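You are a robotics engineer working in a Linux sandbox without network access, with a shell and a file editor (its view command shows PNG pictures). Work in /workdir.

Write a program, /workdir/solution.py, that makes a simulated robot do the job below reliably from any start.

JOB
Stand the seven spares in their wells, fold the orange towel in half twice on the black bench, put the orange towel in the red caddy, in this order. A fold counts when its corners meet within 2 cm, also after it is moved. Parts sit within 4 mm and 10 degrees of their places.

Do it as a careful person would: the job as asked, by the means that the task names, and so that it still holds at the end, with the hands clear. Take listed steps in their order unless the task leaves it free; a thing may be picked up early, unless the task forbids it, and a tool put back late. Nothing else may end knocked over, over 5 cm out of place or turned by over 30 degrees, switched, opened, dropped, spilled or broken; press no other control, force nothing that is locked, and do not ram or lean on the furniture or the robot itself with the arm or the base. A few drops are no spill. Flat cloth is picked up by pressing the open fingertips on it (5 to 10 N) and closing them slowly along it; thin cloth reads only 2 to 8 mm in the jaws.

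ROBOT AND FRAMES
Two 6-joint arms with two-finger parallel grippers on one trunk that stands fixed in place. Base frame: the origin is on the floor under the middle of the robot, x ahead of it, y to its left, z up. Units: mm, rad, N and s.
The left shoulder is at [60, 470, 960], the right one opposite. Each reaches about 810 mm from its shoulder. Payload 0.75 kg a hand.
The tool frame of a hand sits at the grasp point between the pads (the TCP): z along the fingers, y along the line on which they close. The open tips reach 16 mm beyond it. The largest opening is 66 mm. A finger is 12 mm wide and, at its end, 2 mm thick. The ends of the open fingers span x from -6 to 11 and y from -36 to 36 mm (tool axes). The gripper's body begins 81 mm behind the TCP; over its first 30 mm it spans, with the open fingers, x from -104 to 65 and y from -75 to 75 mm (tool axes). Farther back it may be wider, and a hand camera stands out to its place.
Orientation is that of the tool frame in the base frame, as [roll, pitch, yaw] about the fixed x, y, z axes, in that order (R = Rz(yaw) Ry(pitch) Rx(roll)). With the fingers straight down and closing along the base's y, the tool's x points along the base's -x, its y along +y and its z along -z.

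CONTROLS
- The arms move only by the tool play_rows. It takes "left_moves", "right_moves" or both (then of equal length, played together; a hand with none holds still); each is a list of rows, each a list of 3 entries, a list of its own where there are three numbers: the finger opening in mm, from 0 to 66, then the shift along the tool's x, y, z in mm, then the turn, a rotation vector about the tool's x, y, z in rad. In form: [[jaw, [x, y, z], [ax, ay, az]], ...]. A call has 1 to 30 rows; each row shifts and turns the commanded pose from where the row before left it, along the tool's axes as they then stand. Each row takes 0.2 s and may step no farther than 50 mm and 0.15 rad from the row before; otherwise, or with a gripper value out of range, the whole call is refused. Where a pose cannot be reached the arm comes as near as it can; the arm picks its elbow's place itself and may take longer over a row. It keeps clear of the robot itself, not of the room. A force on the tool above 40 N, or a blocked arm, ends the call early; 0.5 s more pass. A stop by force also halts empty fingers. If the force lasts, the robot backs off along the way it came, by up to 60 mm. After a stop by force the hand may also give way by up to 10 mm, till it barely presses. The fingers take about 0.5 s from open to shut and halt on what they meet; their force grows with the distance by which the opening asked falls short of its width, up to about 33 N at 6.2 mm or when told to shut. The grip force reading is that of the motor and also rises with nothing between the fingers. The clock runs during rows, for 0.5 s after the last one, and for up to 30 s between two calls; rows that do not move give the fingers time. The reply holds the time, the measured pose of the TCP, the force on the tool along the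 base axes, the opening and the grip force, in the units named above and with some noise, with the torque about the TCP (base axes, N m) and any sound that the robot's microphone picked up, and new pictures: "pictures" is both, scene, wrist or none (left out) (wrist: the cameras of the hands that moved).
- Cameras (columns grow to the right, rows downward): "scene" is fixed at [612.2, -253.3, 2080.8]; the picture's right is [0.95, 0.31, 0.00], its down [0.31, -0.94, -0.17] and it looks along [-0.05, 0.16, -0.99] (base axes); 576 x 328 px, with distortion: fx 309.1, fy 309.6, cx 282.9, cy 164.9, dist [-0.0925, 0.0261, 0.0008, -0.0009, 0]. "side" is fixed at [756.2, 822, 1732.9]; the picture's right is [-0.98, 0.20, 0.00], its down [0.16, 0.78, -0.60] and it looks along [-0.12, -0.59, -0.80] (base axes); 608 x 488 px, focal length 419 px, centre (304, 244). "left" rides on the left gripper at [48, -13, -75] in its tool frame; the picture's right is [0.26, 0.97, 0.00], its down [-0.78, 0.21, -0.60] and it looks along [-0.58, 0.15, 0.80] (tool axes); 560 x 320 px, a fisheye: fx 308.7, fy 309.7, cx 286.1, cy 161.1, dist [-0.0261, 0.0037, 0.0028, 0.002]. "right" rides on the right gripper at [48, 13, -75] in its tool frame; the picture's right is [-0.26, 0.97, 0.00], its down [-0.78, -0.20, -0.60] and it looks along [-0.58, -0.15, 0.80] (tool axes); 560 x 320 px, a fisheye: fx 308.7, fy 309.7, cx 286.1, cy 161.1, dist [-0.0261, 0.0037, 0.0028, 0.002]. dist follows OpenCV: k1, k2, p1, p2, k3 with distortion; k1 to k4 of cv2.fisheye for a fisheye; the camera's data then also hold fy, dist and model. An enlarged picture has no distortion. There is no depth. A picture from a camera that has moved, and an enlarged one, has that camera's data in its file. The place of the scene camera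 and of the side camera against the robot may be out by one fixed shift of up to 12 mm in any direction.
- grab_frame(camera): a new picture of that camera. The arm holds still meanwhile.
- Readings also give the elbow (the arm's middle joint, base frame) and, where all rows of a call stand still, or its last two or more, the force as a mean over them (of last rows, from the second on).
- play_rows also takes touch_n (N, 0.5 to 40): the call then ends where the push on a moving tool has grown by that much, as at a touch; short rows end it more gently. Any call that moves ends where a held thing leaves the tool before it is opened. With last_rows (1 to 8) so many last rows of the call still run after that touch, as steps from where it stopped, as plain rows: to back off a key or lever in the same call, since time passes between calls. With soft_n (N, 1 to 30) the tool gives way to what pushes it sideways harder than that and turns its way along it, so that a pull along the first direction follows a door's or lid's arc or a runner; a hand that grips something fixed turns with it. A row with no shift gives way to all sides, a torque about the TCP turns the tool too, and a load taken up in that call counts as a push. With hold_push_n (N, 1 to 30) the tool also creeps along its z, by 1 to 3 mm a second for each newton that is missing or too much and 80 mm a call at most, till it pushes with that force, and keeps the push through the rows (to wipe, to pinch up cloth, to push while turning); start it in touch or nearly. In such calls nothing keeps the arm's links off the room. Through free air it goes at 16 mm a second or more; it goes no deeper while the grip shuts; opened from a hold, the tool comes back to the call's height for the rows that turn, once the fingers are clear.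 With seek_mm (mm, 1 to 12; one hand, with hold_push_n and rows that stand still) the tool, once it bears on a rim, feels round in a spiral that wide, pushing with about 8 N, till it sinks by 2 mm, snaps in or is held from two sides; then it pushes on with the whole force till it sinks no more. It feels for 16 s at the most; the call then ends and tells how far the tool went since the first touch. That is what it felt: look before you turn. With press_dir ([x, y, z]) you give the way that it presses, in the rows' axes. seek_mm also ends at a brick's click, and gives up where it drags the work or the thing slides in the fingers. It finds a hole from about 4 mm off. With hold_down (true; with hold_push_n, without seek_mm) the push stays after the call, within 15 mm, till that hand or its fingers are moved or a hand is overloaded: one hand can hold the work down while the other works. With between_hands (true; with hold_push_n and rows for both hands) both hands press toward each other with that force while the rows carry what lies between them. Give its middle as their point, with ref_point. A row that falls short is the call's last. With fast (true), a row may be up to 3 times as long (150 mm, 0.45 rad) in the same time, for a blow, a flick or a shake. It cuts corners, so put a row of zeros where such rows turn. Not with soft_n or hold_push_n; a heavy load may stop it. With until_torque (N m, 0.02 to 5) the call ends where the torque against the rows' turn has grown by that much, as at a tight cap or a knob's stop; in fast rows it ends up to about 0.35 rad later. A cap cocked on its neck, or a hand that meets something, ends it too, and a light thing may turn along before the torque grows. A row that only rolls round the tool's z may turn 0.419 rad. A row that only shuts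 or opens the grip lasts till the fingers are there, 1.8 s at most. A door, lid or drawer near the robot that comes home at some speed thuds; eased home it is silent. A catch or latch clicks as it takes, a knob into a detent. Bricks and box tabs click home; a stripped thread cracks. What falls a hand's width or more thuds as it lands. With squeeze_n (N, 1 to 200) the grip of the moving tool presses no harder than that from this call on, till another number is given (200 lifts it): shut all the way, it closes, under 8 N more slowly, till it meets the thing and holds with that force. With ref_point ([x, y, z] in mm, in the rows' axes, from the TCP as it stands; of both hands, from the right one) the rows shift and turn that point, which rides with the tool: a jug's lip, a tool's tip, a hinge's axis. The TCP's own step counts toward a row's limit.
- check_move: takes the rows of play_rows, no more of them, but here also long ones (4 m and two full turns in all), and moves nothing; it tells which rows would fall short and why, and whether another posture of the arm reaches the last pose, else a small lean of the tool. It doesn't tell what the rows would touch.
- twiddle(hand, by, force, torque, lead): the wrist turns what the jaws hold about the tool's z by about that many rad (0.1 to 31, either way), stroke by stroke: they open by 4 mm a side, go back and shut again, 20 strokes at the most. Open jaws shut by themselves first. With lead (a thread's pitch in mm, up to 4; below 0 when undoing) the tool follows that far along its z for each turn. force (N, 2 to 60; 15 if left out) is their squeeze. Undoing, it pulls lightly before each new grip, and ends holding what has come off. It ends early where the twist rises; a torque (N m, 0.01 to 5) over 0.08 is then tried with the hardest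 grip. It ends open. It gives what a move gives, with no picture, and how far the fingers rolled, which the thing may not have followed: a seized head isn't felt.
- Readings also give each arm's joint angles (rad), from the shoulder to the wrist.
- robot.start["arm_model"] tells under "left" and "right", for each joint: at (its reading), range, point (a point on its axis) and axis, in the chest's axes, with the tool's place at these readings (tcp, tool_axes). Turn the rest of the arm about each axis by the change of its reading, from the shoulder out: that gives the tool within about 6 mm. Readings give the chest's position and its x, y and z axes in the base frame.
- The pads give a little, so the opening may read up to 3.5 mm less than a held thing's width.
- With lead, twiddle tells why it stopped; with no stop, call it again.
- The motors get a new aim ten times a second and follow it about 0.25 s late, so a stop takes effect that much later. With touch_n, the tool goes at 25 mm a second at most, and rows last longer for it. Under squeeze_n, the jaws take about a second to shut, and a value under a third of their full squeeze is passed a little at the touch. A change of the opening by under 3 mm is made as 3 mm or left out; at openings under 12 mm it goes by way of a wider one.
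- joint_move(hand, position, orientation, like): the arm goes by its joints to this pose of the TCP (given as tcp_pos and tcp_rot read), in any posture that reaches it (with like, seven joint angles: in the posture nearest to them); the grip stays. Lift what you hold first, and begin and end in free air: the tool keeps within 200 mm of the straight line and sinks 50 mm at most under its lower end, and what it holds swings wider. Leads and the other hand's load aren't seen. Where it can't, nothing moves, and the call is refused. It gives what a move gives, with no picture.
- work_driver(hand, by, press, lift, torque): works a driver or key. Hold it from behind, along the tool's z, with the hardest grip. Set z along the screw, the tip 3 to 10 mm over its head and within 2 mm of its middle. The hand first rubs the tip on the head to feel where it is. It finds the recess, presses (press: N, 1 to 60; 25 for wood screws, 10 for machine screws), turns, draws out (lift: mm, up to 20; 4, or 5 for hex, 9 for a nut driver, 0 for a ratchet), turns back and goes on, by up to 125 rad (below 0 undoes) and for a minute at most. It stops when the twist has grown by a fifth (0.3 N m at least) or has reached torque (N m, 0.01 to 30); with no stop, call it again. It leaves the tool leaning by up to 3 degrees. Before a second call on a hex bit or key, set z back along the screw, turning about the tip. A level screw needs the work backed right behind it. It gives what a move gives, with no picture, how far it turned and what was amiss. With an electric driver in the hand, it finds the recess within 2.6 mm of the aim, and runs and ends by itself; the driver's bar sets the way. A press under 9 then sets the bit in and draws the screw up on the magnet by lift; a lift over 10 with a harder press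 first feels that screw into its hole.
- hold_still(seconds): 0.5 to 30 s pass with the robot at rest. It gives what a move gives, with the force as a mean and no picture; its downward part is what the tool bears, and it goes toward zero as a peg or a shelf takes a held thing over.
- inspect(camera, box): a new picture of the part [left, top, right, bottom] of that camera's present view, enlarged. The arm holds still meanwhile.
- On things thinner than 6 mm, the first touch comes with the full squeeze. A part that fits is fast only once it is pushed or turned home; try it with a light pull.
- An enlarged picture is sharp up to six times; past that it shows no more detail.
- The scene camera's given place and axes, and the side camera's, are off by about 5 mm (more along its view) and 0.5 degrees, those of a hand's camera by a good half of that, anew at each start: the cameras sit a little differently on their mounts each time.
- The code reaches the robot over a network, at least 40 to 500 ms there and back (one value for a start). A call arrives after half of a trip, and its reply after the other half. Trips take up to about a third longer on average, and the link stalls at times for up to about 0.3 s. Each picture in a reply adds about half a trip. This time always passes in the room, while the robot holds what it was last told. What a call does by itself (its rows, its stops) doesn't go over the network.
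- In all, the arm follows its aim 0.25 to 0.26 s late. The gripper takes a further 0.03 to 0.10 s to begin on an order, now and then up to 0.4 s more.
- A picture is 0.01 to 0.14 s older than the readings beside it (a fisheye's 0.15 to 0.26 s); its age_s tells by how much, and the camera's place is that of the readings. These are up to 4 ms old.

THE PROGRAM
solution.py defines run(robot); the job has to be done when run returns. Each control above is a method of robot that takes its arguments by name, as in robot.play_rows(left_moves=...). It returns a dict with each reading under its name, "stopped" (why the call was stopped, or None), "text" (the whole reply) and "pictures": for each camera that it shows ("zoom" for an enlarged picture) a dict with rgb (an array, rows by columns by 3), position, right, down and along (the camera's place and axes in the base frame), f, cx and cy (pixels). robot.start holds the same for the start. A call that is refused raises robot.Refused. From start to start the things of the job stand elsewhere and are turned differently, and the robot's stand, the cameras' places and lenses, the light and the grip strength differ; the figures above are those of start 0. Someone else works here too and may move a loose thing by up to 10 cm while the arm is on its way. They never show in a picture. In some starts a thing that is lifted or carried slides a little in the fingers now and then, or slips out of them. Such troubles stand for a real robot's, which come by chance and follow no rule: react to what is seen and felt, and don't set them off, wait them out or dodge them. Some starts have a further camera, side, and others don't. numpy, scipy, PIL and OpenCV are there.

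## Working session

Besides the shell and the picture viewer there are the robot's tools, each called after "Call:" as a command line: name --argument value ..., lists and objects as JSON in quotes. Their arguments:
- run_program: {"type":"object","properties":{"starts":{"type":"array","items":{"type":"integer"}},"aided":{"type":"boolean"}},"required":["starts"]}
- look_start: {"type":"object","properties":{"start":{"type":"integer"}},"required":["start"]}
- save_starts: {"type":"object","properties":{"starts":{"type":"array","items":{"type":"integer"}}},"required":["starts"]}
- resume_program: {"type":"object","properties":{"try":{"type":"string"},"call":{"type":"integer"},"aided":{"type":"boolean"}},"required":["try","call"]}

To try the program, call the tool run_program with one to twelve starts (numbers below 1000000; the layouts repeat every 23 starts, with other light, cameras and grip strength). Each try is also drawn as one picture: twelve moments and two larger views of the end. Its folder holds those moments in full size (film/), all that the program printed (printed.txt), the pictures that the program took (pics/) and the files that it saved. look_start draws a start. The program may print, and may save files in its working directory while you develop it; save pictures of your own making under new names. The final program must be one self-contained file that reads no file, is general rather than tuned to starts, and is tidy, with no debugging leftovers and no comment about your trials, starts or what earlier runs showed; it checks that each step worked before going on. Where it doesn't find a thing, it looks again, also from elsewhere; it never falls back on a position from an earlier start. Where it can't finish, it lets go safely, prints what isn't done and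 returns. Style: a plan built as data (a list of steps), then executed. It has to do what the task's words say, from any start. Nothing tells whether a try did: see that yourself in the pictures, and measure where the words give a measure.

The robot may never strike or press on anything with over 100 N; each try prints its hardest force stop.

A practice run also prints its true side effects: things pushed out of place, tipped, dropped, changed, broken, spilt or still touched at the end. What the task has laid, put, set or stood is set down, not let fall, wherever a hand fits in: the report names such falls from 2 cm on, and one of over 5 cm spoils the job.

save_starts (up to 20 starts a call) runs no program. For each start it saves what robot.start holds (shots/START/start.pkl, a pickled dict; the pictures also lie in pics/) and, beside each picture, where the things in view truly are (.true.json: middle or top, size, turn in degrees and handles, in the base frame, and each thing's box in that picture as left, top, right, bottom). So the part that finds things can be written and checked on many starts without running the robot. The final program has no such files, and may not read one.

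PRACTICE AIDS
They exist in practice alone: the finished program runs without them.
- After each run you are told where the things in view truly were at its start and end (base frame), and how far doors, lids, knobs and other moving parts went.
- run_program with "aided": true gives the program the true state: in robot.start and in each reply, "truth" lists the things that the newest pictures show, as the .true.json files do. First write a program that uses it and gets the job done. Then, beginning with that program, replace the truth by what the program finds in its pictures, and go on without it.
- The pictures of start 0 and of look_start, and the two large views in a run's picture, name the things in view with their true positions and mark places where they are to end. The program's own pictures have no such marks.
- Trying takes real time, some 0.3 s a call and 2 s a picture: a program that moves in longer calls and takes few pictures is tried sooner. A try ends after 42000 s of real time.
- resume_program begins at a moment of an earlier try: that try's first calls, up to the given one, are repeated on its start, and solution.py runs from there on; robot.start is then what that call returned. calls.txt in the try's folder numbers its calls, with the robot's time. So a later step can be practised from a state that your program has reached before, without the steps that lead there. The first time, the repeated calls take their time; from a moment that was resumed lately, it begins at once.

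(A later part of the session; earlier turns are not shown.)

```bash
cd /workdir; mkdir -p dev view; cat > dev/sum.py <<'E'
import json,pickle,glob
for s in range(40):
    th={}
    for f in glob.glob(f'shots/{s}/pics/*.true.json'):
        for t in json.load(open(f))['things']:
            th[t['name']+('T' if 'top' in t else '')]=t
    d=pickle.load(open(f'shots/{s}/start.pkl','rb'))
    print(s,'cam',d['pictures']['scene']['position'],d['pictures']['scene']['rgb'].shape,d['pictures']['scene']['f'],'side',d['pictures']['side']['position'] if 'side' in d['pictures'] else None, d['pictures']['left']['f'],d['pictures']['left']['rgb'].shape)
    if s<25:
      for k,t in th.items():
        print('    ',k,t.get('centre',t.get('top')),t.get('size',t.get('corners')),t.get('yaw',t.get('top_z')))
E
python3 dev/sum.py
```

```text
0 cam [ 612.2 -253.3 2080.8] (328, 576, 3) 309.1 side [ 756.2  822.  1732.9] 308.7 (320, 560, 3)
     grease pot [616.0, 390.0, 761.0] [42.0, 42.0, 48.0] 169.0
     small descaler bottle [665.0, 169.0, 779.0] [34.0, 34.0, 84.0] -12.0
     yellow thermostat carton [484.0, 342.0, 772.0] [44.0, 26.0, 70.0] 51.0
     drain valve [375.0, 391.0, 765.0] [28.0, 32.0, 56.0] 23.0
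     anode rod [540.0, 325.0, 785.0] [22.0, 22.0, 97.0] -77.0
     sealant stick [389.0, 493.0, 773.0] [26.0, 26.0, 72.0] 89.0
     blue lamp carton [492.0, 274.0, 764.0] [22.0, 22.0, 55.0] 52.0
     orange towel [505.0, 7.0, 741.0] [[385.0, -198.0, 740.0], [638.0, -187.0, 742.0], [619.0, 211.0, 740.0], [375.0, 200.0, 740.0]] 754.0
     black benchT [664.0, -25.0, 737.0] [1180.0, 680.0] -92.0
     red caddyT [513.0, -415.0, 741.0] [218.0, 330.0] -92.0
1 cam [ 628.5 -154.1 2093.2] (328, 576, 3) 328.3 side [ 903.1 -755.5 1732.5] 308.7 (320, 560, 3)
     grease pot [610.0, 338.0, 768.0] [42.0, 42.0, 48.0] 177.0
     small descaler bottle [305.0, 315.0, 786.0] [34.0, 34.0, 84.0] -118.0
     yellow thermostat carton [424.0, 337.0, 779.0] [44.0, 26.0, 70.0] -13.0
     drain valve [415.0, 518.0, 772.0] [28.0, 32.0, 56.0] 112.0
     anode rod [431.0, 416.0, 793.0] [22.0, 22.0, 97.0] -47.0
     sealant stick [583.0, 497.0, 780.0] [26.0, 26.0, 72.0] -133.0
     blue lamp carton [466.0, 515.0, 772.0] [22.0, 22.0, 55.0] 95.0
     orange towel [422.0, 80.0, 749.0] [[326.0, -136.0, 747.0], [576.0, -98.0, 750.0], [514.0, 295.0, 747.0], [272.0, 259.0, 747.0]] 762.0
     black benchT [631.0, 43.0, 744.0] [1180.0, 680.0] -85.0
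     red caddyT [530.0, -363.0, 748.0] [218.0, 330.0] -85.0
     red caddy [527.0, -327.0, 759.0] [300.0, 340.0, 30.0] -85.0
2 cam [ 651.6 -392.4 2017.9] (328, 576, 3) 391.8 side [  67.3 -864.7 2139.9] 308.7 (320, 560, 3)
     grease pot [599.0, 458.0, 756.0] [42.0, 42.0, 48.0] 80.0
     small descaler bottle [332.0, 476.0, 774.0] [34.0, 34.0, 84.0] -34.0
     yellow thermostat carton [517.0, 263.0, 767.0] [44.0, 26.0, 70.0] 150.0
     drain valve [503.0, 512.0, 761.0] [28.0, 32.0, 56.0] 113.0
     anode rod [437.0, 322.0, 781.0] [22.0, 22.0, 97.0] -52.0
     sealant stick [354.0, 343.0, 768.0] [26.0, 26.0, 72.0] 81.0
     blue lamp carton [219.0, 276.0, 760.0] [22.0, 22.0, 55.0] -91.0
     orange towel [402.0, 13.0, 737.0] [[275.0, -188.0, 735.0], [528.0, -185.0, 738.0], [523.0, 213.0, 735.0], [279.0, 211.0, 735.0]] 750.0
     black benchT [529.0, -21.0, 732.0] [1180.0, 680.0] -91.0
     red caddyT [384.0, -414.0, 736.0] [218.0, 330.0] -91.0
     red caddy [385.0, -378.0, 747.0] [300.0, 340.0, 30.0] -91.0
3 cam [ 771.3 -336.2 2023.5] (328, 576, 3) 374.8 side [ 551.3  960.2 1615.5] 308.7 (320, 560, 3)
     grease pot [379.0, 482.0, 762.0] [42.0, 42.0, 48.0] -90.0
     small descaler bottle [553.0, 282.0, 780.0] [34.0, 34.0, 84.0] -37.0
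     yellow thermostat carton [680.0, 249.0, 773.0] [44.0, 26.0, 70.0] -58.0
     drain valve [676.0, 334.0, 766.0] [28.0, 32.0, 56.0] 17.0
     anode rod [475.0, 347.0, 787.0] [22.0, 22.0, 97.0] -121.0
     sealant stick [421.0, 428.0, 774.0] [26.0, 26.0, 72.0] -96.0
     blue lamp carton [394.0, 297.0, 766.0] [22.0, 22.0, 55.0] 23.0
     orange towel [459.0, 49.0, 743.0] [[358.0, -165.0, 741.0], [608.0, -132.0, 743.0], [555.0, 262.0, 741.0], [313.0, 231.0, 741.0]] 755.0
     black benchT [593.0, -2.0, 738.0] [1180.0, 680.0] -92.0
     red caddyT [445.0, -394.0, 742.0] [218.0, 330.0] -92.0
     red caddy [446.0, -358.0, 753.0] [300.0, 340.0, 30.0] -92.0
4 cam [ 198.9  -47.4 2068.4] (328, 576, 3) 302.1 side [-452.4 1353.2 1970.7] 308.7 (320, 560, 3)
     grease pot [420.0, 323.0, 761.0] [42.0, 42.0, 48.0] 46.0
     small descaler bottle [289.0, 490.0, 779.0] [34.0, 34.0, 84.0] 40.0
     yellow thermostat carton [391.0, 439.0, 772.0] [44.0, 26.0, 70.0] 123.0
     drain valve [294.0, 571.0, 765.0] [28.0, 32.0, 56.0] 87.0
     anode rod [275.0, 391.0, 785.0] [22.0, 22.0, 97.0] -94.0
     sealant stick [702.0, 420.0, 773.0] [26.0, 26.0, 72.0] -34.0
     blue lamp carton [572.0, 433.0, 764.0] [22.0, 22.0, 55.0] 19.0
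     orange towel [449.0, 48.0, 741.0] [[339.0, -162.0, 740.0], [591.0, -139.0, 742.0], [554.0, 257.0, 740.0], [311.0, 236.0, 740.0]] 754.0
     black benchT [588.0, 26.0, 737.0] [1180.0, 680.0] -89.0
     red caddyT [459.0, -372.0, 741.0] [218.0, 330.0] -89.0
     red caddy [459.0, -336.0, 752.0] [300.0, 340.0, 30.0] -89.0
5 cam [ 392.  -104.7 2099.5] (328, 576, 3) 345.6 side [ 739.   842.3 1673.8] 308.7 (320, 560, 3)
     grease pot [325.0, 302.0, 762.0] [42.0, 42.0, 48.0] -62.0
     small descaler bottle [519.0, 427.0, 780.0] [34.0, 34.0, 84.0] -102.0
     yellow thermostat carton [279.0, 387.0, 773.0] [44.0, 26.0, 70.0] 71.0
     drain valve [569.0, 349.0, 766.0] [28.0, 32.0, 56.0] -110.0
     anode rod [440.0, 438.0, 786.0] [22.0, 22.0, 97.0] -76.0
     sealant stick [526.0, 491.0, 774.0] [26.0, 26.0, 72.0] 84.0
     blue lamp carton [648.0, 123.0, 765.0] [22.0, 22.0, 55.0] -68.0
     orange towel [436.0, 16.0, 742.0] [[312.0, -186.0, 741.0], [564.0, -180.0, 743.0], [554.0, 217.0, 741.0], [310.0, 213.0, 741.0]] 755.0
     black benchT [534.0, -29.0, 738.0] [1180.0, 680.0] -94.0
     red caddyT [372.0, -415.0, 742.0] [218.0, 330.0] -94.0
     red caddy [375.0, -379.0, 753.0] [300.0, 340.0, 30.0] -94.0
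6 cam [ 677.6   46.3 2097.1] (328, 576, 3) 283.0 side [  641.2 -1016.3  1544.1] 308.7 (320, 560, 3)
     grease pot [499.0, 285.0, 768.0] [42.0, 42.0, 48.0] 77.0
     small descaler bottle [423.0, 320.0, 786.0] [34.0, 34.0, 84.0] -180.0
     yellow thermostat carton [712.0, 207.0, 779.0] [44.0, 26.0, 70.0] -84.0
     drain valve [442.0, 455.0, 773.0] [28.0, 32.0, 56.0] -147.0
     anode rod [312.0, 341.0, 793.0] [22.0, 22.0, 97.0] -107.0
     sealant stick [575.0, 544.0, 780.0] [26.0, 26.0, 72.0] 19.0
     blue lamp carton [388.0, 443.0, 772.0] [22.0, 22.0, 55.0] 57.0
     orange towel [418.0, 7.0, 749.0] [[288.0, -191.0, 747.0], [541.0, -193.0, 750.0], [543.0, 205.0, 747.0], [299.0, 208.0, 747.0]] 762.0
     black benchT [586.0, -19.0, 744.0] [1180.0, 680.0] -94.0
     red caddyT [425.0, -405.0, 748.0] [218.0, 330.0] -94.0
     red caddy [428.0, -369.0, 759.0] [300.0, 340.0, 30.0] -94.0
7 cam [ 239.7  144.3 2074.7] (328, 576, 3) 315.5 side [ 593.1 1114.2 1488.9] 308.7 (320, 560, 3)
     grease pot [394.0, 276.0, 768.0] [42.0, 42.0, 48.0] 18.0
     small descaler bottle [441.0, 398.0, 786.0] [34.0, 34.0, 84.0] 7.0
     yellow thermostat carton [599.0, 276.0, 779.0] [44.0, 26.0, 70.0] -148.0
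     drain valve [595.0, 352.0, 772.0] [28.0, 32.0, 56.0] -19.0
     anode rod [381.0, 449.0, 792.0] [22.0, 22.0, 97.0] -53.0
     sealant stick [328.0, 491.0, 780.0] [26.0, 26.0, 72.0] 149.0
     blue lamp carton [569.0, 403.0, 771.0] [22.0, 22.0, 55.0] 153.0
     orange towel [449.0, 17.0, 748.0] [[331.0, -188.0, 747.0], [583.0, -175.0, 749.0], [562.0, 222.0, 747.0], [318.0, 210.0, 747.0]] 761.0
     black benchT [574.0, -6.0, 744.0] [1180.0, 680.0] -92.0
     red caddyT [428.0, -398.0, 748.0] [218.0, 330.0] -92.0
     red caddy [429.0, -362.0, 759.0] [300.0, 340.0, 30.0] -92.0
8 cam [ 613.5  265.3 2090.4] (328, 576, 3) 316.2 side [ 304.5 -562.8 1846.7] 308.7 (320, 560, 3)
     grease pot [456.0, 415.0, 770.0] [42.0, 42.0, 48.0] 16.0
     small descaler bottle [613.0, 549.0, 788.0] [34.0, 34.0, 84.0] -63.0
     yellow thermostat carton [549.0, 533.0, 781.0] [44.0, 26.0, 70.0] -169.0
     drain valve [350.0, 371.0, 774.0] [28.0, 32.0, 56.0] -157.0
     anode rod [294.0, 417.0, 794.0] [22.0, 22.0, 97.0] -49.0
     sealant stick [642.0, 442.0, 782.0] [26.0, 26.0, 72.0] -66.0
     blue lamp carton [357.0, 454.0, 773.0] [22.0, 22.0, 55.0] -64.0
     orange towel [477.0, 72.0, 751.0] [[614.0, -118.0, 751.0], [587.0, 279.0, 749.0], [343.0, 263.0, 749.0], [362.0, -135.0, 749.0]] 763.0
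     black benchT [620.0, 61.0, 746.0] [1180.0, 680.0] -84.0
     red caddyT [527.0, -347.0, 750.0] [218.0, 330.0] -84.0
     red caddy [523.0, -311.0, 761.0] [300.0, 340.0, 30.0] -84.0
9 cam [ 817.7  -69.3 2067.5] (328, 576, 3) 408.6 side [ 630.2  726.9 1845.2] 308.7 (320, 560, 3)
     grease pot [574.0, 405.0, 764.0] [42.0, 42.0, 48.0] 139.0
     small descaler bottle [339.0, 331.0, 782.0] [34.0, 34.0, 84.0] -164.0
     yellow thermostat carton [498.0, 363.0, 775.0] [44.0, 26.0, 70.0] 14.0
     drain valve [471.0, 285.0, 768.0] [28.0, 32.0, 56.0] 32.0
     anode rod [372.0, 419.0, 788.0] [22.0, 22.0, 97.0] -96.0
     sealant stick [398.0, 491.0, 776.0] [26.0, 26.0, 72.0] -119.0
     blue lamp carton [565.0, 492.0, 767.0] [22.0, 22.0, 55.0] 84.0
     orange towel [492.0, 20.0, 744.0] [[380.0, -189.0, 743.0], [631.0, -168.0, 745.0], [598.0, 228.0, 743.0], [355.0, 209.0, 743.0]] 757.0
     black benchT [613.0, -6.0, 740.0] [1180.0, 680.0] -88.0
     red caddyT [491.0, -406.0, 744.0] [218.0, 330.0] -88.0
10 cam [ 631.  -131.  2096.5] (328, 576, 3) 335.6 side [ 942.3 -744.2 1716. ] 308.7 (320, 560, 3)
     grease pot [331.0, 346.0, 770.0] [42.0, 42.0, 48.0] 78.0
     small descaler bottle [394.0, 554.0, 788.0] [34.0, 34.0, 84.0] -109.0
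     yellow thermostat carton [540.0, 447.0, 781.0] [44.0, 26.0, 70.0] -114.0
     drain valve [315.0, 418.0, 774.0] [28.0, 32.0, 56.0] -159.0
     anode rod [503.0, 359.0, 794.0] [22.0, 22.0, 97.0] -93.0
     sealant stick [426.0, 327.0, 782.0] [26.0, 26.0, 72.0] 92.0
     blue lamp carton [445.0, 471.0, 773.0] [22.0, 22.0, 55.0] 170.0
     orange towel [454.0, 78.0, 751.0] [[359.0, -140.0, 749.0], [609.0, -99.0, 751.0], [543.0, 294.0, 749.0], [302.0, 255.0, 749.0]] 763.0
     black benchT [628.0, 54.0, 746.0] [1180.0, 680.0] -84.0
     red caddyT [535.0, -354.0, 750.0] [218.0, 330.0] -84.0
11 cam [ 777.   257.4 2063.9] (328, 576, 3) 260.5 side [ 624.2 1045.7 2052.7] 308.7 (320, 560, 3)
     grease pot [567.0, 523.0, 768.0] [42.0, 42.0, 48.0] 147.0
     small descaler bottle [474.0, 415.0, 786.0] [34.0, 34.0, 84.0] -117.0
     yellow thermostat carton [655.0, 282.0, 779.0] [44.0, 26.0, 70.0] -20.0
     drain valve [536.0, 438.0, 772.0] [28.0, 32.0, 56.0] -95.0
     anode rod [433.0, 334.0, 793.0] [22.0, 22.0, 97.0] -82.0
     sealant stick [549.0, 342.0, 780.0] [26.0, 26.0, 72.0] 52.0
     blue lamp carton [484.0, 287.0, 772.0] [22.0, 22.0, 55.0] 25.0
     orange towel [526.0, 26.0, 749.0] [[421.0, -187.0, 747.0], [672.0, -158.0, 749.0], [625.0, 237.0, 747.0], [383.0, 210.0, 747.0]] 761.0
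     black benchT [651.0, 5.0, 744.0] [1180.0, 680.0] -88.0
     red caddyT [527.0, -395.0, 748.0] [218.0, 330.0] -88.0
12 cam [ 432.8 -653.  2330.2] (328, 576, 3) 353.5 side [ 793.4 1262.5 1635.3] 308.7 (320, 560, 3)
     grease pot [695.0, 418.0, 760.0] [42.0, 42.0, 48.0] -14.0
     small descaler bottle [304.0, 258.0, 778.0] [34.0, 34.0, 84.0] -155.0
     yellow thermostat carton [543.0, 450.0, 771.0] [44.0, 26.0, 70.0] -68.0
     drain valve [341.0, 362.0, 764.0] [28.0, 32.0, 56.0] 165.0
     anode rod [501.0, 248.0, 784.0] [22.0, 22.0, 97.0] -63.0
     sealant stick [453.0, 283.0, 772.0] [26.0, 26.0, 72.0] -33.0
     blue lamp carton [443.0, 368.0, 763.0] [22.0, 22.0, 55.0] -78.0
     orange towel [395.0, -3.0, 740.0] [[258.0, -196.0, 739.0], [511.0, -207.0, 741.0], [526.0, 191.0, 739.0], [282.0, 201.0, 739.0]] 753.0
     black benchT [569.0, -67.0, 736.0] [1180.0, 680.0] -96.0
     red caddyT [391.0, -446.0, 740.0] [218.0, 330.0] -96.0
     red caddy [395.0, -410.0, 751.0] [300.0, 340.0, 30.0] -96.0
13 cam [ 639.1  487.6 2017.7] (328, 576, 3) 230.3 side [ 886.5 -657.9 1696.6] 308.7 (320, 560, 3)
     grease pot [488.0, 455.0, 755.0] [42.0, 42.0, 48.0] 32.0
     small descaler bottle [412.0, 583.0, 773.0] [34.0, 34.0, 84.0] 100.0
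     yellow thermostat carton [469.0, 321.0, 766.0] [44.0, 26.0, 70.0] -99.0
     drain valve [610.0, 460.0, 759.0] [28.0, 32.0, 56.0] -4.0
     anode rod [392.0, 468.0, 779.0] [22.0, 22.0, 97.0] -104.0
     sealant stick [548.0, 486.0, 767.0] [26.0, 26.0, 72.0] -2.0
     blue lamp carton [270.0, 334.0, 758.0] [22.0, 22.0, 55.0] 144.0
     orange towel [499.0, 82.0, 735.0] [[385.0, -126.0, 734.0], [637.0, -108.0, 736.0], [608.0, 289.0, 734.0], [364.0, 272.0, 734.0]] 748.0
     black benchT [616.0, 57.0, 731.0] [1180.0, 680.0] -85.0
     red caddyT [515.0, -349.0, 735.0] [218.0, 330.0] -85.0
     red caddy [512.0, -313.0, 746.0] [300.0, 340.0, 30.0] -85.0
     rumpled blue t-shirt [450.0, 1081.0, 740.0] [[321.0, 795.0, 733.0], [656.0, 763.0, 733.0], [437.0, 1498.0, 735.0], [412.0, 1487.0, 732.0]] 776.0
14 cam [ 653.1  129.7 2104.7] (328, 576, 3) 287.7 side [ 948.8 -799.4 2137.1] 308.7 (320, 560, 3)
     grease pot [398.0, 328.0, 770.0] [42.0, 42.0, 48.0] 32.0
     small descaler bottle [536.0, 499.0, 788.0] [34.0, 34.0, 84.0] 172.0
     yellow thermostat carton [472.0, 599.0, 781.0] [44.0, 26.0, 70.0] 177.0
     drain valve [461.0, 368.0, 774.0] [28.0, 32.0, 56.0] 48.0
     anode rod [294.0, 340.0, 795.0] [22.0, 22.0, 97.0] -89.0
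     sealant stick [619.0, 225.0, 782.0] [26.0, 26.0, 72.0] 8.0
     blue lamp carton [447.0, 537.0, 774.0] [22.0, 22.0, 55.0] 163.0
     orange towel [422.0, 102.0, 751.0] [[328.0, -115.0, 749.0], [577.0, -74.0, 751.0], [511.0, 318.0, 749.0], [270.0, 279.0, 749.0]] 763.0
     black benchT [619.0, 60.0, 746.0] [1180.0, 680.0] -83.0
     red caddyT [530.0, -349.0, 750.0] [218.0, 330.0] -83.0
     red caddy [526.0, -313.0, 761.0] [300.0, 340.0, 30.0] -83.0
15 cam [ 642.5 -305.2 2045.3] (328, 576, 3) 303.7 side [ 597.2 -934.6 1582.8] 308.7 (320, 560, 3)
     grease pot [598.0, 592.0, 765.0] [42.0, 42.0, 48.0] -31.0
     small descaler bottle [645.0, 363.0, 783.0] [34.0, 34.0, 84.0] -78.0
     yellow thermostat carton [462.0, 528.0, 776.0] [44.0, 26.0, 70.0] 11.0
     drain valve [309.0, 415.0, 769.0] [28.0, 32.0, 56.0] 122.0
     anode rod [327.0, 488.0, 790.0] [22.0, 22.0, 97.0] -101.0
     sealant stick [443.0, 342.0, 777.0] [26.0, 26.0, 72.0] 38.0
     blue lamp carton [379.0, 413.0, 769.0] [22.0, 22.0, 55.0] 105.0
     orange towel [490.0, 69.0, 746.0] [[378.0, -140.0, 744.0], [630.0, -120.0, 746.0], [598.0, 276.0, 744.0], [354.0, 258.0, 744.0]] 758.0
     black benchT [599.0, 50.0, 741.0] [1180.0, 680.0] -86.0
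     red caddyT [489.0, -353.0, 745.0] [218.0, 330.0] -86.0
     red caddy [486.0, -317.0, 756.0] [300.0, 340.0, 30.0] -86.0
16 cam [ 761.   -41.7 2090.1] (328, 576, 3) 330.4 side [ 618.2  886.  1741.2] 308.7 (320, 560, 3)
     grease pot [526.0, 411.0, 769.0] [42.0, 42.0, 48.0] 21.0
     small descaler bottle [477.0, 337.0, 787.0] [34.0, 34.0, 84.0] 155.0
     yellow thermostat carton [586.0, 277.0, 780.0] [44.0, 26.0, 70.0] 13.0
     drain valve [336.0, 286.0, 773.0] [28.0, 32.0, 56.0] -19.0
     anode rod [386.0, 355.0, 793.0] [22.0, 22.0, 97.0] -59.0
     sealant stick [493.0, 263.0, 781.0] [26.0, 26.0, 72.0] -97.0
     blue lamp carton [386.0, 251.0, 772.0] [22.0, 22.0, 55.0] -53.0
     orange towel [482.0, -49.0, 749.0] [[363.0, -254.0, 748.0], [616.0, -242.0, 750.0], [596.0, 156.0, 748.0], [352.0, 145.0, 748.0]] 762.0
     black benchT [612.0, -85.0, 745.0] [1180.0, 680.0] -94.0
     red caddyT [450.0, -471.0, 749.0] [218.0, 330.0] -94.0
17 cam [ 672.7 -295.7 2051.9] (328, 576, 3) 353.8 side [ 572.8 -991.  1543. ] 308.7 (320, 560, 3)
     grease pot [552.0, 302.0, 764.0] [42.0, 42.0, 48.0] -140.0
     small descaler bottle [655.0, 334.0, 782.0] [34.0, 34.0, 84.0] 134.0
     yellow thermostat carton [291.0, 328.0, 775.0] [44.0, 26.0, 70.0] 167.0
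     drain valve [283.0, 494.0, 768.0] [28.0, 32.0, 56.0] -38.0
     anode rod [440.0, 411.0, 789.0] [22.0, 22.0, 97.0] -90.0
     sealant stick [350.0, 363.0, 776.0] [26.0, 26.0, 72.0] -79.0
     blue lamp carton [420.0, 305.0, 768.0] [22.0, 22.0, 55.0] 10.0
     orange towel [441.0, 38.0, 745.0] [[326.0, -169.0, 743.0], [578.0, -152.0, 745.0], [550.0, 245.0, 743.0], [307.0, 229.0, 743.0]] 757.0
     black benchT [592.0, 18.0, 740.0] [1180.0, 680.0] -89.0
     red caddyT [463.0, -379.0, 744.0] [218.0, 330.0] -89.0
     red caddy [462.0, -343.0, 755.0] [300.0, 340.0, 30.0] -89.0
18 cam [ 494.1 -157.7 2095.1] (328, 576, 3) 307.7 side [ 361.3  995.8 1537.7] 308.7 (320, 560, 3)
     grease pot [275.0, 309.0, 755.0] [42.0, 42.0, 48.0] 30.0
     small descaler bottle [410.0, 282.0, 773.0] [34.0, 34.0, 84.0] -123.0
     yellow thermostat carton [614.0, 379.0, 766.0] [44.0, 26.0, 70.0] 113.0
     drain valve [499.0, 349.0, 759.0] [28.0, 32.0, 56.0] 36.0
     anode rod [373.0, 412.0, 780.0] [22.0, 22.0, 97.0] -57.0
     sealant stick [589.0, 477.0, 767.0] [26.0, 26.0, 72.0] -57.0
     blue lamp carton [559.0, 413.0, 759.0] [22.0, 22.0, 55.0] -156.0
     orange towel [461.0, 39.0, 736.0] [[544.0, -180.0, 736.0], [621.0, 210.0, 734.0], [381.0, 258.0, 734.0], [296.0, -131.0, 734.0]] 748.0
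     black benchT [568.0, -21.0, 731.0] [1180.0, 680.0] -94.0
     red caddyT [407.0, -407.0, 735.0] [218.0, 330.0] -94.0
     red caddy [409.0, -371.0, 746.0] [300.0, 340.0, 30.0] -94.0
19 cam [ 637.8  186.1 2080.6] (328, 576, 3) 225.4 side [ 771.1  846.4 1646.1] 308.7 (320, 560, 3)
     grease pot [622.0, 350.0, 771.0] [42.0, 42.0, 48.0] 98.0
     small descaler bottle [346.0, 362.0, 789.0] [34.0, 34.0, 84.0] 58.0
     yellow thermostat carton [491.0, 305.0, 782.0] [44.0, 26.0, 70.0] -144.0
     drain valve [408.0, 294.0, 775.0] [28.0, 32.0, 56.0] -60.0
     anode rod [404.0, 416.0, 795.0] [22.0, 22.0, 97.0] -100.0
     sealant stick [730.0, 275.0, 783.0] [26.0, 26.0, 72.0] 158.0
     blue lamp carton [509.0, 367.0, 774.0] [22.0, 22.0, 55.0] -144.0
     orange towel [453.0, 7.0, 751.0] [[544.0, -209.0, 752.0], [607.0, 184.0, 750.0], [366.0, 223.0, 750.0], [295.0, -169.0, 750.0]] 764.0
     black benchT [608.0, -71.0, 747.0] [1180.0, 680.0] -95.0
     red caddyT [441.0, -454.0, 751.0] [218.0, 330.0] -95.0
     red caddy [444.0, -418.0, 762.0] [300.0, 340.0, 30.0] -95.0
20 cam [ 249.  -267.1 2063.3] (328, 576, 3) 262.2 side [ 638.8 -994.3 1555.6] 308.7 (320, 560, 3)
     grease pot [466.0, 427.0, 765.0] [42.0, 42.0, 48.0] 89.0
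     small descaler bottle [300.0, 301.0, 783.0] [34.0, 34.0, 84.0] -124.0
     yellow thermostat carton [675.0, 263.0, 776.0] [44.0, 26.0, 70.0] 85.0
     drain valve [367.0, 259.0, 769.0] [28.0, 32.0, 56.0] -80.0
     anode rod [346.0, 382.0, 790.0] [22.0, 22.0, 97.0] -103.0
     sealant stick [263.0, 476.0, 777.0] [26.0, 26.0, 72.0] -113.0
     blue lamp carton [653.0, 347.0, 769.0] [22.0, 22.0, 55.0] 88.0
     orange towel [405.0, 42.0, 746.0] [[284.0, -161.0, 744.0], [536.0, -152.0, 746.0], [521.0, 245.0, 744.0], [277.0, 237.0, 744.0]] 758.0
     black benchT [533.0, -14.0, 741.0] [1180.0, 680.0] -92.0
     red caddyT [384.0, -405.0, 745.0] [218.0, 330.0] -92.0
     red caddy [385.0, -369.0, 756.0] [300.0, 340.0, 30.0] -92.0
21 cam [ 542.7 -986.8 2132.8] (328, 576, 3) 373.2 side [  -20.  -1587.7  1702.2] 308.7 (320, 560, 3)
     grease pot [740.0, -719.0, 765.0] [42.0, 42.0, 48.0] -93.0
     small descaler bottle [846.0, -398.0, 783.0] [34.0, 34.0, 84.0] -75.0
     yellow thermostat carton [714.0, -605.0, 776.0] [44.0, 26.0, 70.0] -38.0
     drain valve [633.0, -463.0, 769.0] [28.0, 32.0, 56.0] -102.0
     anode rod [544.0, -411.0, 790.0] [22.0, 22.0, 97.0] -165.0
     sealant stick [799.0, -594.0, 777.0] [26.0, 26.0, 72.0] -132.0
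     blue lamp carton [548.0, -491.0, 769.0] [22.0, 22.0, 55.0] 73.0
     orange towel [447.0, -698.0, 746.0] [[216.0, -754.0, 744.0], [398.0, -928.0, 746.0], [673.0, -639.0, 744.0], [497.0, -471.0, 744.0]] 759.0
     black benchT [518.0, -836.0, 741.0] [1180.0, 680.0] -138.0
     red caddyT [134.0, -1003.0, 745.0] [218.0, 330.0] -138.0
     red caddy [161.0, -978.0, 756.0] [300.0, 340.0, 30.0] -138.0
22 cam [ 718.1 -207.6 2088.4] (328, 576, 3) 405.6 side [ 560.  -895.1 1734.2] 308.7 (320, 560, 3)
     grease pot [652.0, 312.0, 770.0] [42.0, 42.0, 48.0] -127.0
     small descaler bottle [694.0, 390.0, 788.0] [34.0, 34.0, 84.0] 124.0
     yellow thermostat carton [451.0, 408.0, 781.0] [44.0, 26.0, 70.0] -94.0
     drain valve [582.0, 460.0, 774.0] [28.0, 32.0, 56.0] 62.0
     anode rod [539.0, 402.0, 795.0] [22.0, 22.0, 97.0] -84.0
     sealant stick [496.0, 313.0, 782.0] [26.0, 26.0, 72.0] 121.0
     blue lamp carton [417.0, 506.0, 774.0] [22.0, 22.0, 55.0] -98.0
     orange towel [464.0, 3.0, 751.0] [[583.0, -199.0, 751.0], [593.0, 199.0, 749.0], [349.0, 206.0, 749.0], [330.0, -192.0, 749.0]] 763.0
     black benchT [649.0, -23.0, 746.0] [1180.0, 680.0] -89.0
     red caddyT [520.0, -421.0, 750.0] [218.0, 330.0] -89.0
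     red caddy [520.0, -385.0, 761.0] [300.0, 340.0, 30.0] -89.0
23 cam [ 297.2 -133.5 2049.4] (328, 576, 3) 274.9 side [ 773.6  960.3 1662.2] 308.7 (320, 560, 3)
     grease pot [616.0, 390.0, 763.0] [42.0, 42.0, 48.0] 169.0
     small descaler bottle [665.0, 169.0, 781.0] [34.0, 34.0, 84.0] -12.0
     yellow thermostat carton [484.0, 342.0, 774.0] [44.0, 26.0, 70.0] 51.0
     drain valve [375.0, 391.0, 767.0] [28.0, 32.0, 56.0] 23.0
     anode rod [540.0, 325.0, 787.0] [22.0, 22.0, 97.0] -77.0
     sealant stick [389.0, 493.0, 775.0] [26.0, 26.0, 72.0] 89.0
     blue lamp carton [492.0, 274.0, 766.0] [22.0, 22.0, 55.0] 52.0
     orange towel [505.0, 7.0, 743.0] [[385.0, -198.0, 742.0], [638.0, -187.0, 744.0], [619.0, 211.0, 742.0], [375.0, 200.0, 742.0]] 756.0
     black benchT [664.0, -25.0, 739.0] [1180.0, 680.0] -92.0
     red caddyT [513.0, -415.0, 743.0] [218.0, 330.0] -92.0
24 cam [ 748.4 -214.9 2056.3] (328, 576, 3) 367.3 side [ 743.7 -913.5 1599.5] 308.7 (320, 560, 3)
     grease pot [610.0, 338.0, 758.0] [42.0, 42.0, 48.0] 177.0
     small descaler bottle [305.0, 315.0, 776.0] [34.0, 34.0, 84.0] -118.0
     yellow thermostat carton [424.0, 337.0, 769.0] [44.0, 26.0, 70.0] -13.0
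     drain valve [415.0, 518.0, 763.0] [28.0, 32.0, 56.0] 112.0
     anode rod [431.0, 416.0, 783.0] [22.0, 22.0, 97.0] -47.0
     sealant stick [583.0, 497.0, 770.0] [26.0, 26.0, 72.0] -133.0
     blue lamp carton [466.0, 515.0, 762.0] [22.0, 22.0, 55.0] 95.0
     orange towel [422.0, 80.0, 739.0] [[326.0, -136.0, 737.0], [576.0, -98.0, 740.0], [514.0, 295.0, 737.0], [272.0, 259.0, 737.0]] 752.0
     black benchT [631.0, 43.0, 734.0] [1180.0, 680.0] -85.0
     red caddyT [530.0, -363.0, 738.0] [218.0, 330.0] -85.0
     red caddy [527.0, -327.0, 749.0] [300.0, 340.0, 30.0] -85.0
25 cam [ 699.1  214.3 2063.1] (328, 576, 3) 242.5 side [ 730.7 -926.2 1646.5] 308.7 (320, 560, 3)
26 cam [ 805.5  306.5 2032. ] (328, 576, 3) 269.5 side [ 372.4 -878.5 1580.5] 308.7 (320, 560, 3)
27 cam [ 400.3 -175.5 2087.2] (328, 576, 3) 283.7 side [ 219.2  876.6 1703.2] 308.7 (320, 560, 3)
28 cam [ 602.1  -58.8 2102.4] (328, 576, 3) 408.6 side [ 693.9 -894.6 1692. ] 308.7 (320, 560, 3)
29 cam [ 419.3 -166.3 2106. ] (328, 576, 3) 341.6 side [ 672.2 -993.3 1576.8] 308.7 (320, 560, 3)
30 cam [ 317.6 -249.7 2067.1] (328, 576, 3) 240.8 side [ 779.1 -813.8 1732.8] 308.7 (320, 560, 3)
31 cam [ 863.5 -166.2 2005.9] (328, 576, 3) 326.7 side [ 645.1 -722.  1718.3] 308.7 (320, 560, 3)
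32 cam [ 356.4  354.7 2032.1] (328, 576, 3) 329.4 side [ 581.1 -968.6 1610.4] 308.7 (320, 560, 3)
33 cam [ 702.8 -230.  2056.7] (328, 576, 3) 349.8 side [ 916.8 -896.8 2068.3] 308.7 (320, 560, 3)
34 cam [ 629.1  452.1 2044.1] (328, 576, 3) 226.3 side [  531.6 -1051.8  1938.6] 308.7 (320, 560, 3)
35 cam [ 707.   308.  2026.2] (328, 576, 3) 223.7 side [ 418.1 -916.8 1736.2] 308.7 (320, 560, 3)
36 cam [ 768.3  294.  2058.6] (328, 576, 3) 319.6 side [ 467.8 -752.9 1696.7] 308.7 (320, 560, 3)
37 cam [ 774.2  336.6 2047.2] (328, 576, 3) 256.6 side [ 405.4 -908.9 2118.7] 308.7 (320, 560, 3)
38 cam [ 399.4 -182.8 2086.9] (328, 576, 3) 278.0 side [ 780.4 -852.5 1633.9] 308.7 (320, 560, 3)
39 cam [ 814.3   11.4 2069.8] (328, 576, 3) 292.8 side [ 695.5  695.2 1807.5] 308.7 (320, 560, 3)
```

```bash
cd /workdir; cat > dev/mont.py <<'E'
import sys,cv2,numpy as np
def mont(files,cols,out,scale=1.0,labels=None):
    ims=[cv2.imread(f) if isinstance(f,str) else f for f in files]
    h=max(i.shape[0] for i in ims); w=max(i.shape[1] for i in ims)
    rows=(len(ims)+cols-1)//cols
    M=np.zeros((rows*h,cols*w,3),np.uint8)
    for k,i in enumerate(ims):
        r,c=divmod(k,cols); M[r*h:r*h+i.shape[0],c*w:c*w+i.shape[1]]=i
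        lab=labels[k] if labels else ('/'.join(files[k].split('/')[-3:]) if isinstance(files[k],str) else str(k))
        cv2.putText(M,lab,(c*w+3,r*h+14),0,0.45,(0,255,255),1)
    if scale!=1: M=cv2.resize(M,None,fx=scale,fy=scale,interpolation=cv2.INTER_AREA if scale<1 else cv2.INTER_CUBIC)
    cv2.imwrite(out,M)
if __name__=='__main__':
    mont(sys.argv[4:],int(sys.argv[2]),sys.argv[1],float(sys.argv[3]))
E
python3 dev/mont.py view/a.png 3 1 $(for s in 0 1 2 3 4 5 6 7 8 9 10 11; do echo shots/$s/pics/000_scene.png; done); python3 dev/mont.py view/b.png 3 1 $(for s in 12 13 14 15 16 17 18 19 20 21 22 23; do echo shots/$s/pics/000_scene.png; done)
```

```text
(no output)
```

View /workdir/view/a.png

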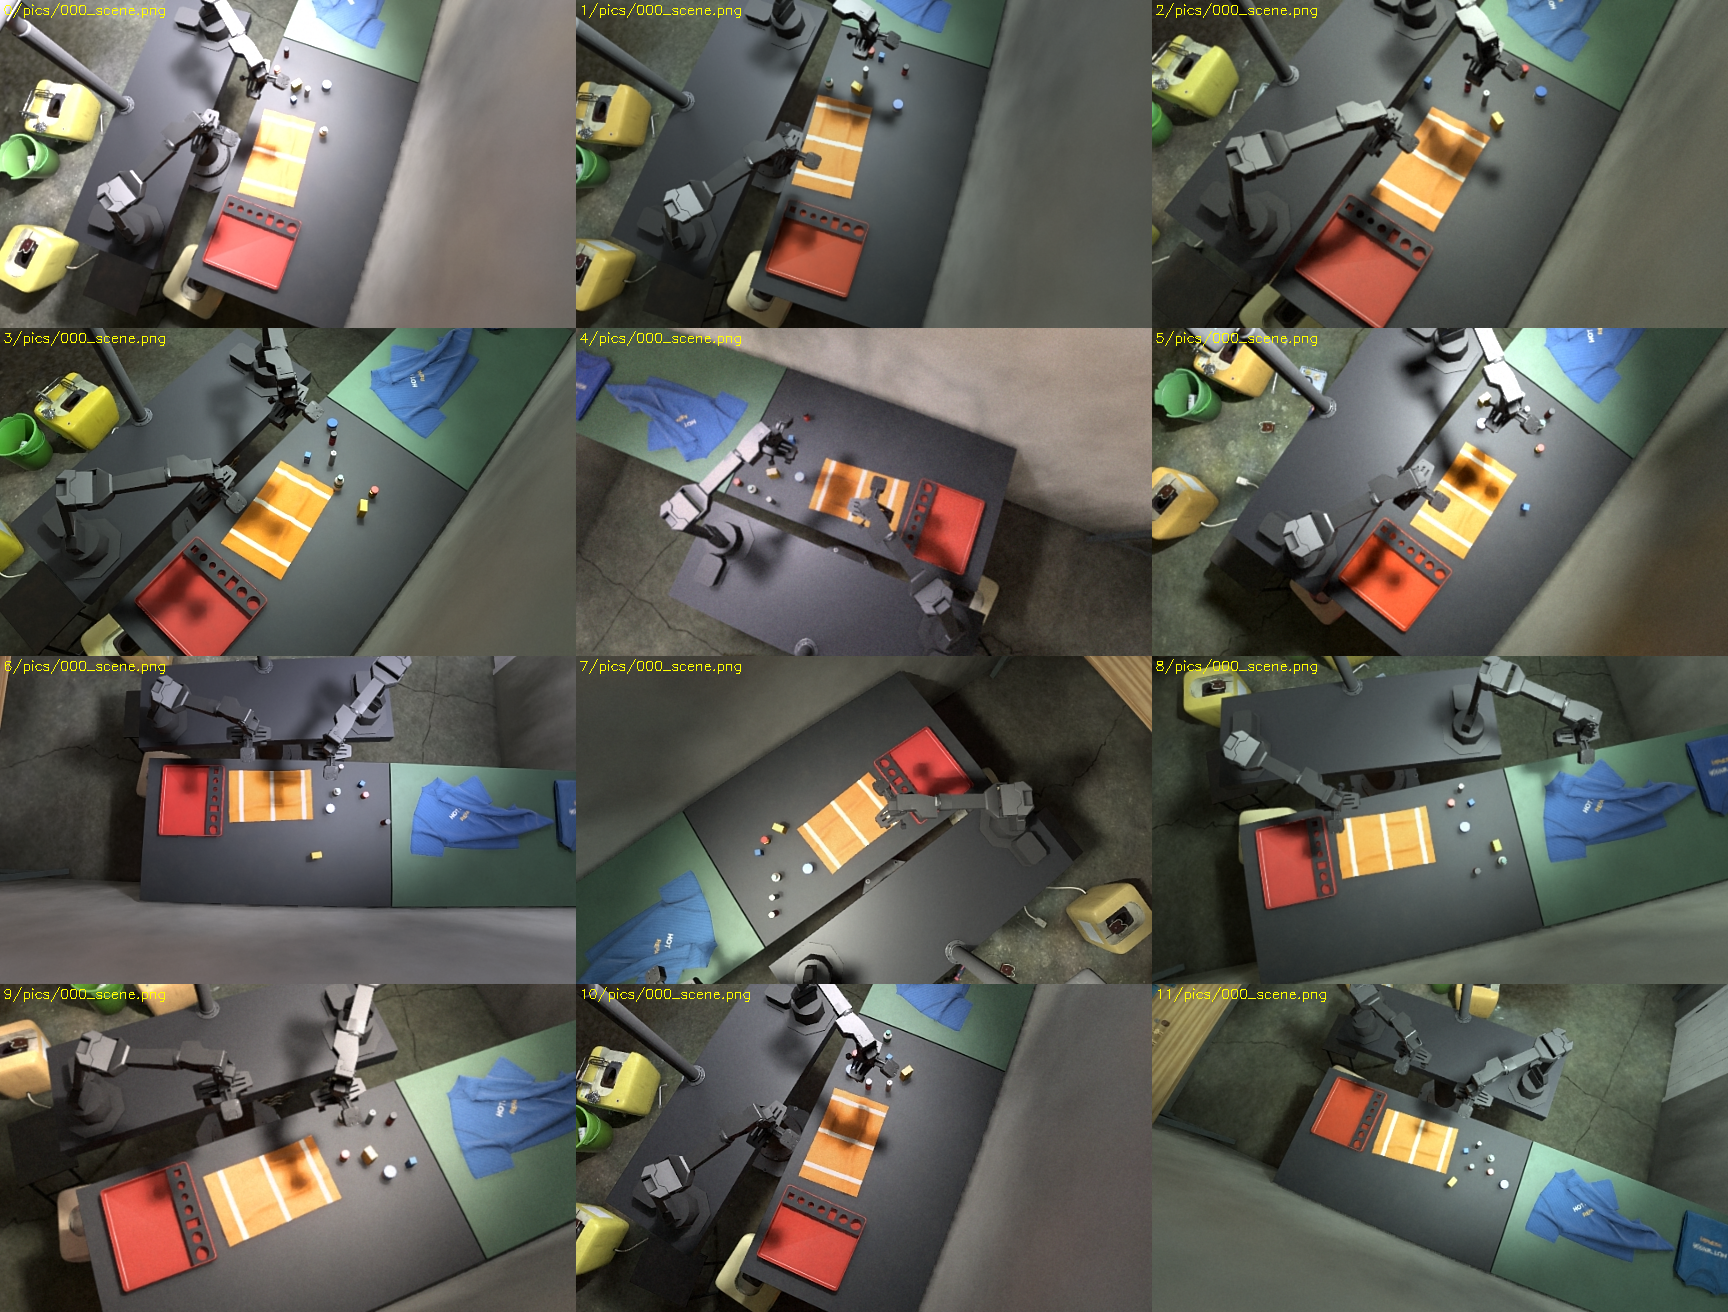

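View /workdir/view/b.png

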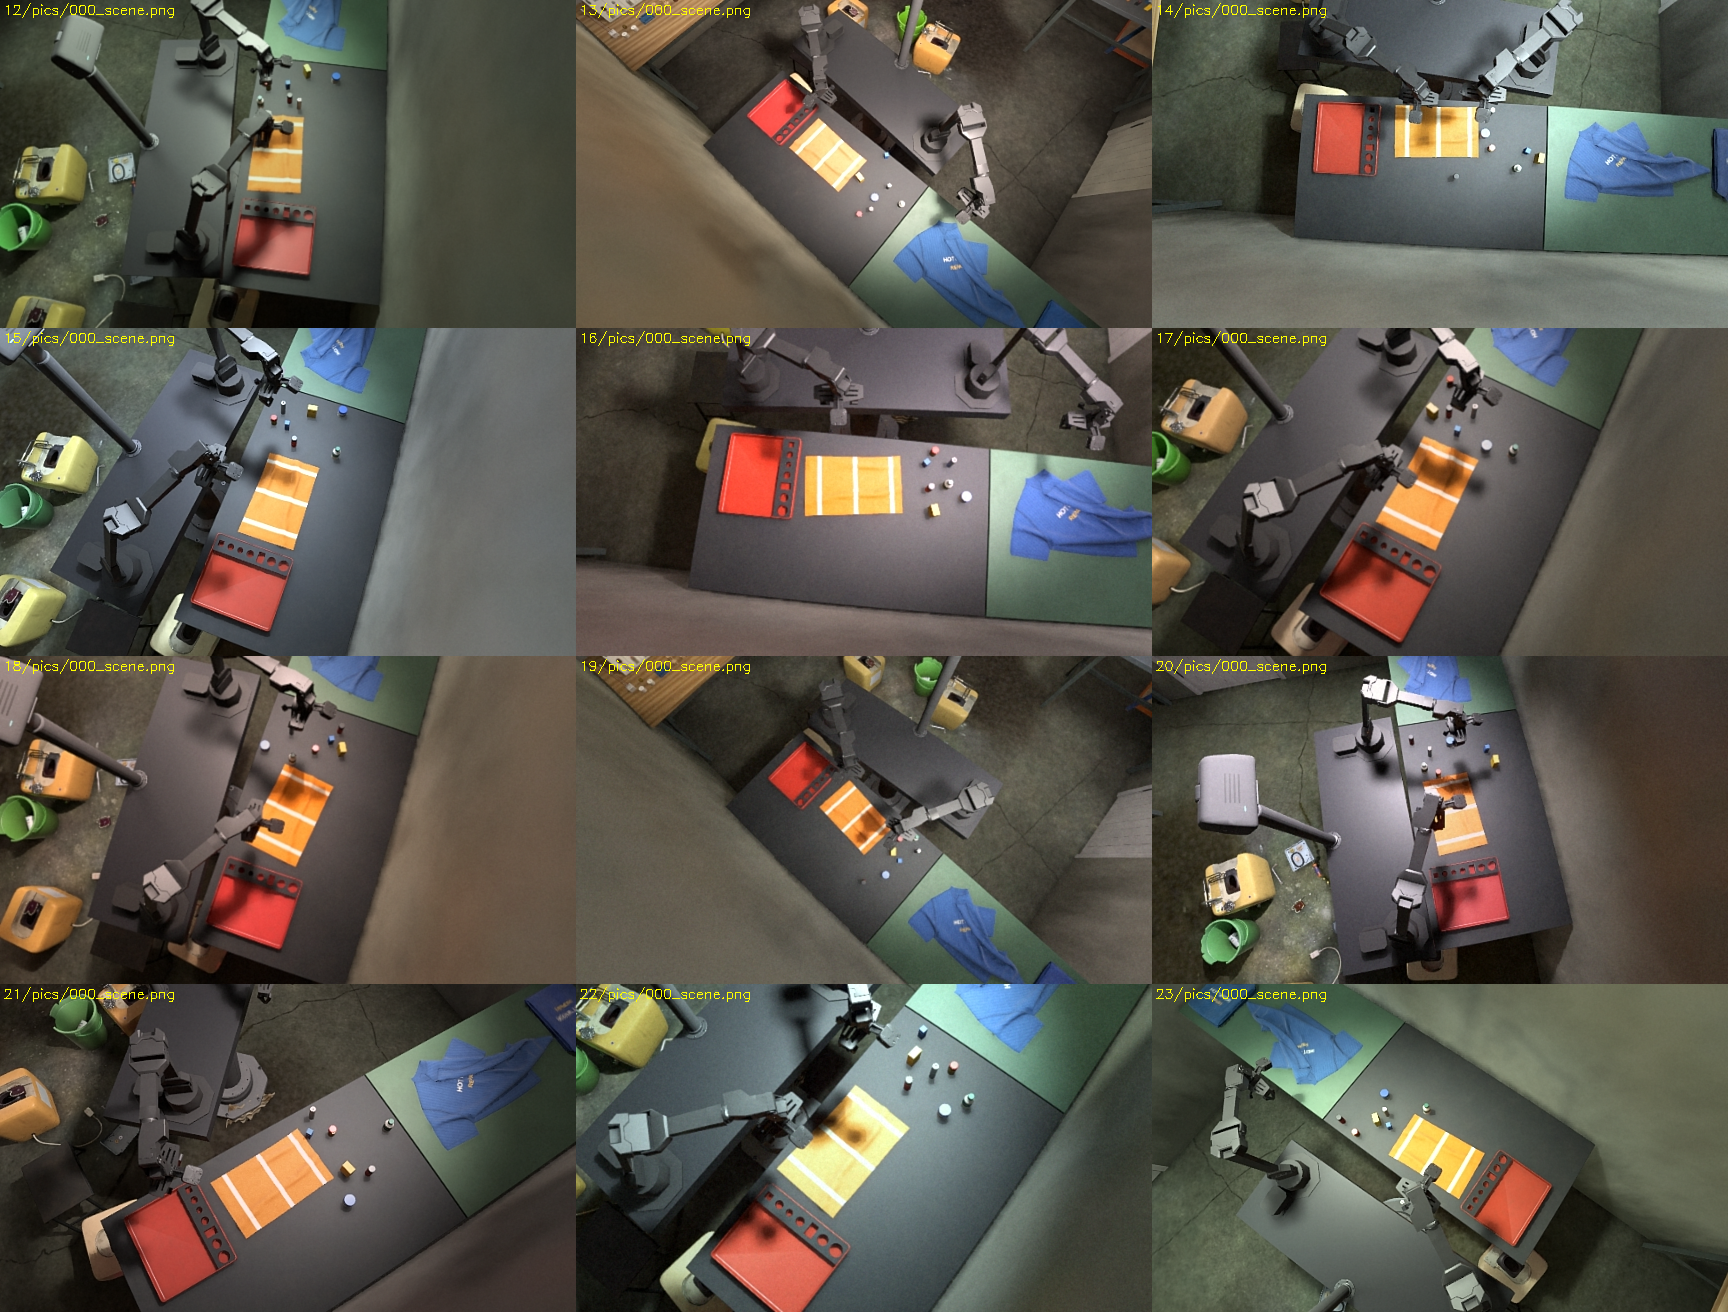

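Call:
look_start --start 21

```text
clock: 0.0
left_tcp_pos: [287.0, -16.3, 950.2]
left_tcp_rot: [3.119, -0.011, 3.136]
left_contact_force: [0.7, -0.5, -0.2]
left_ft_torque: [0.01, -0.03, -0.01]
left_width: 65.9
left_grasp_force: 0.1
left_joint angles: [1.133, 0.716, 0.0, 0.846, 0.002, 1.604, 1.127]
left_elbow: [162.2, 251.1, 1147.0]
right_tcp_pos: [174.4, -810.7, 1059.4]
right_tcp_rot: [3.126, -0.009, 3.138]
right_contact_force: [-0.5, -0.5, 0.6]
right_ft_torque: [0.01, 0.0, -0.02]
right_width: 65.9
right_grasp_force: 0.0
right_joint angles: [-1.246, 0.012, 0.0, 1.56, -0.003, 1.588, -1.243]
right_elbow: [80.0, -530.0, 1258.8]
chest position: [-0.0, 0.0, 960.1]
chest axes: [[1.0, 0.0, 0.0], [0.0, 1.0, 0.0], [0.0, 0.0, 1.0]]
pictures: runs/004_start21/pics/000_scene.png, runs/004_start21/pics/000_right.png, runs/004_start21/pics/000_left.png, runs/004_start21/pics/000_side.png
```

```bash
cd /workdir; ls; ls runs; python3 dev/mont.py view/a.png 2 1.3 runs/004_start21/pics/*.png
```

```text
dev
pics
runs
shots
start0
view
002_start1
004_start21
```

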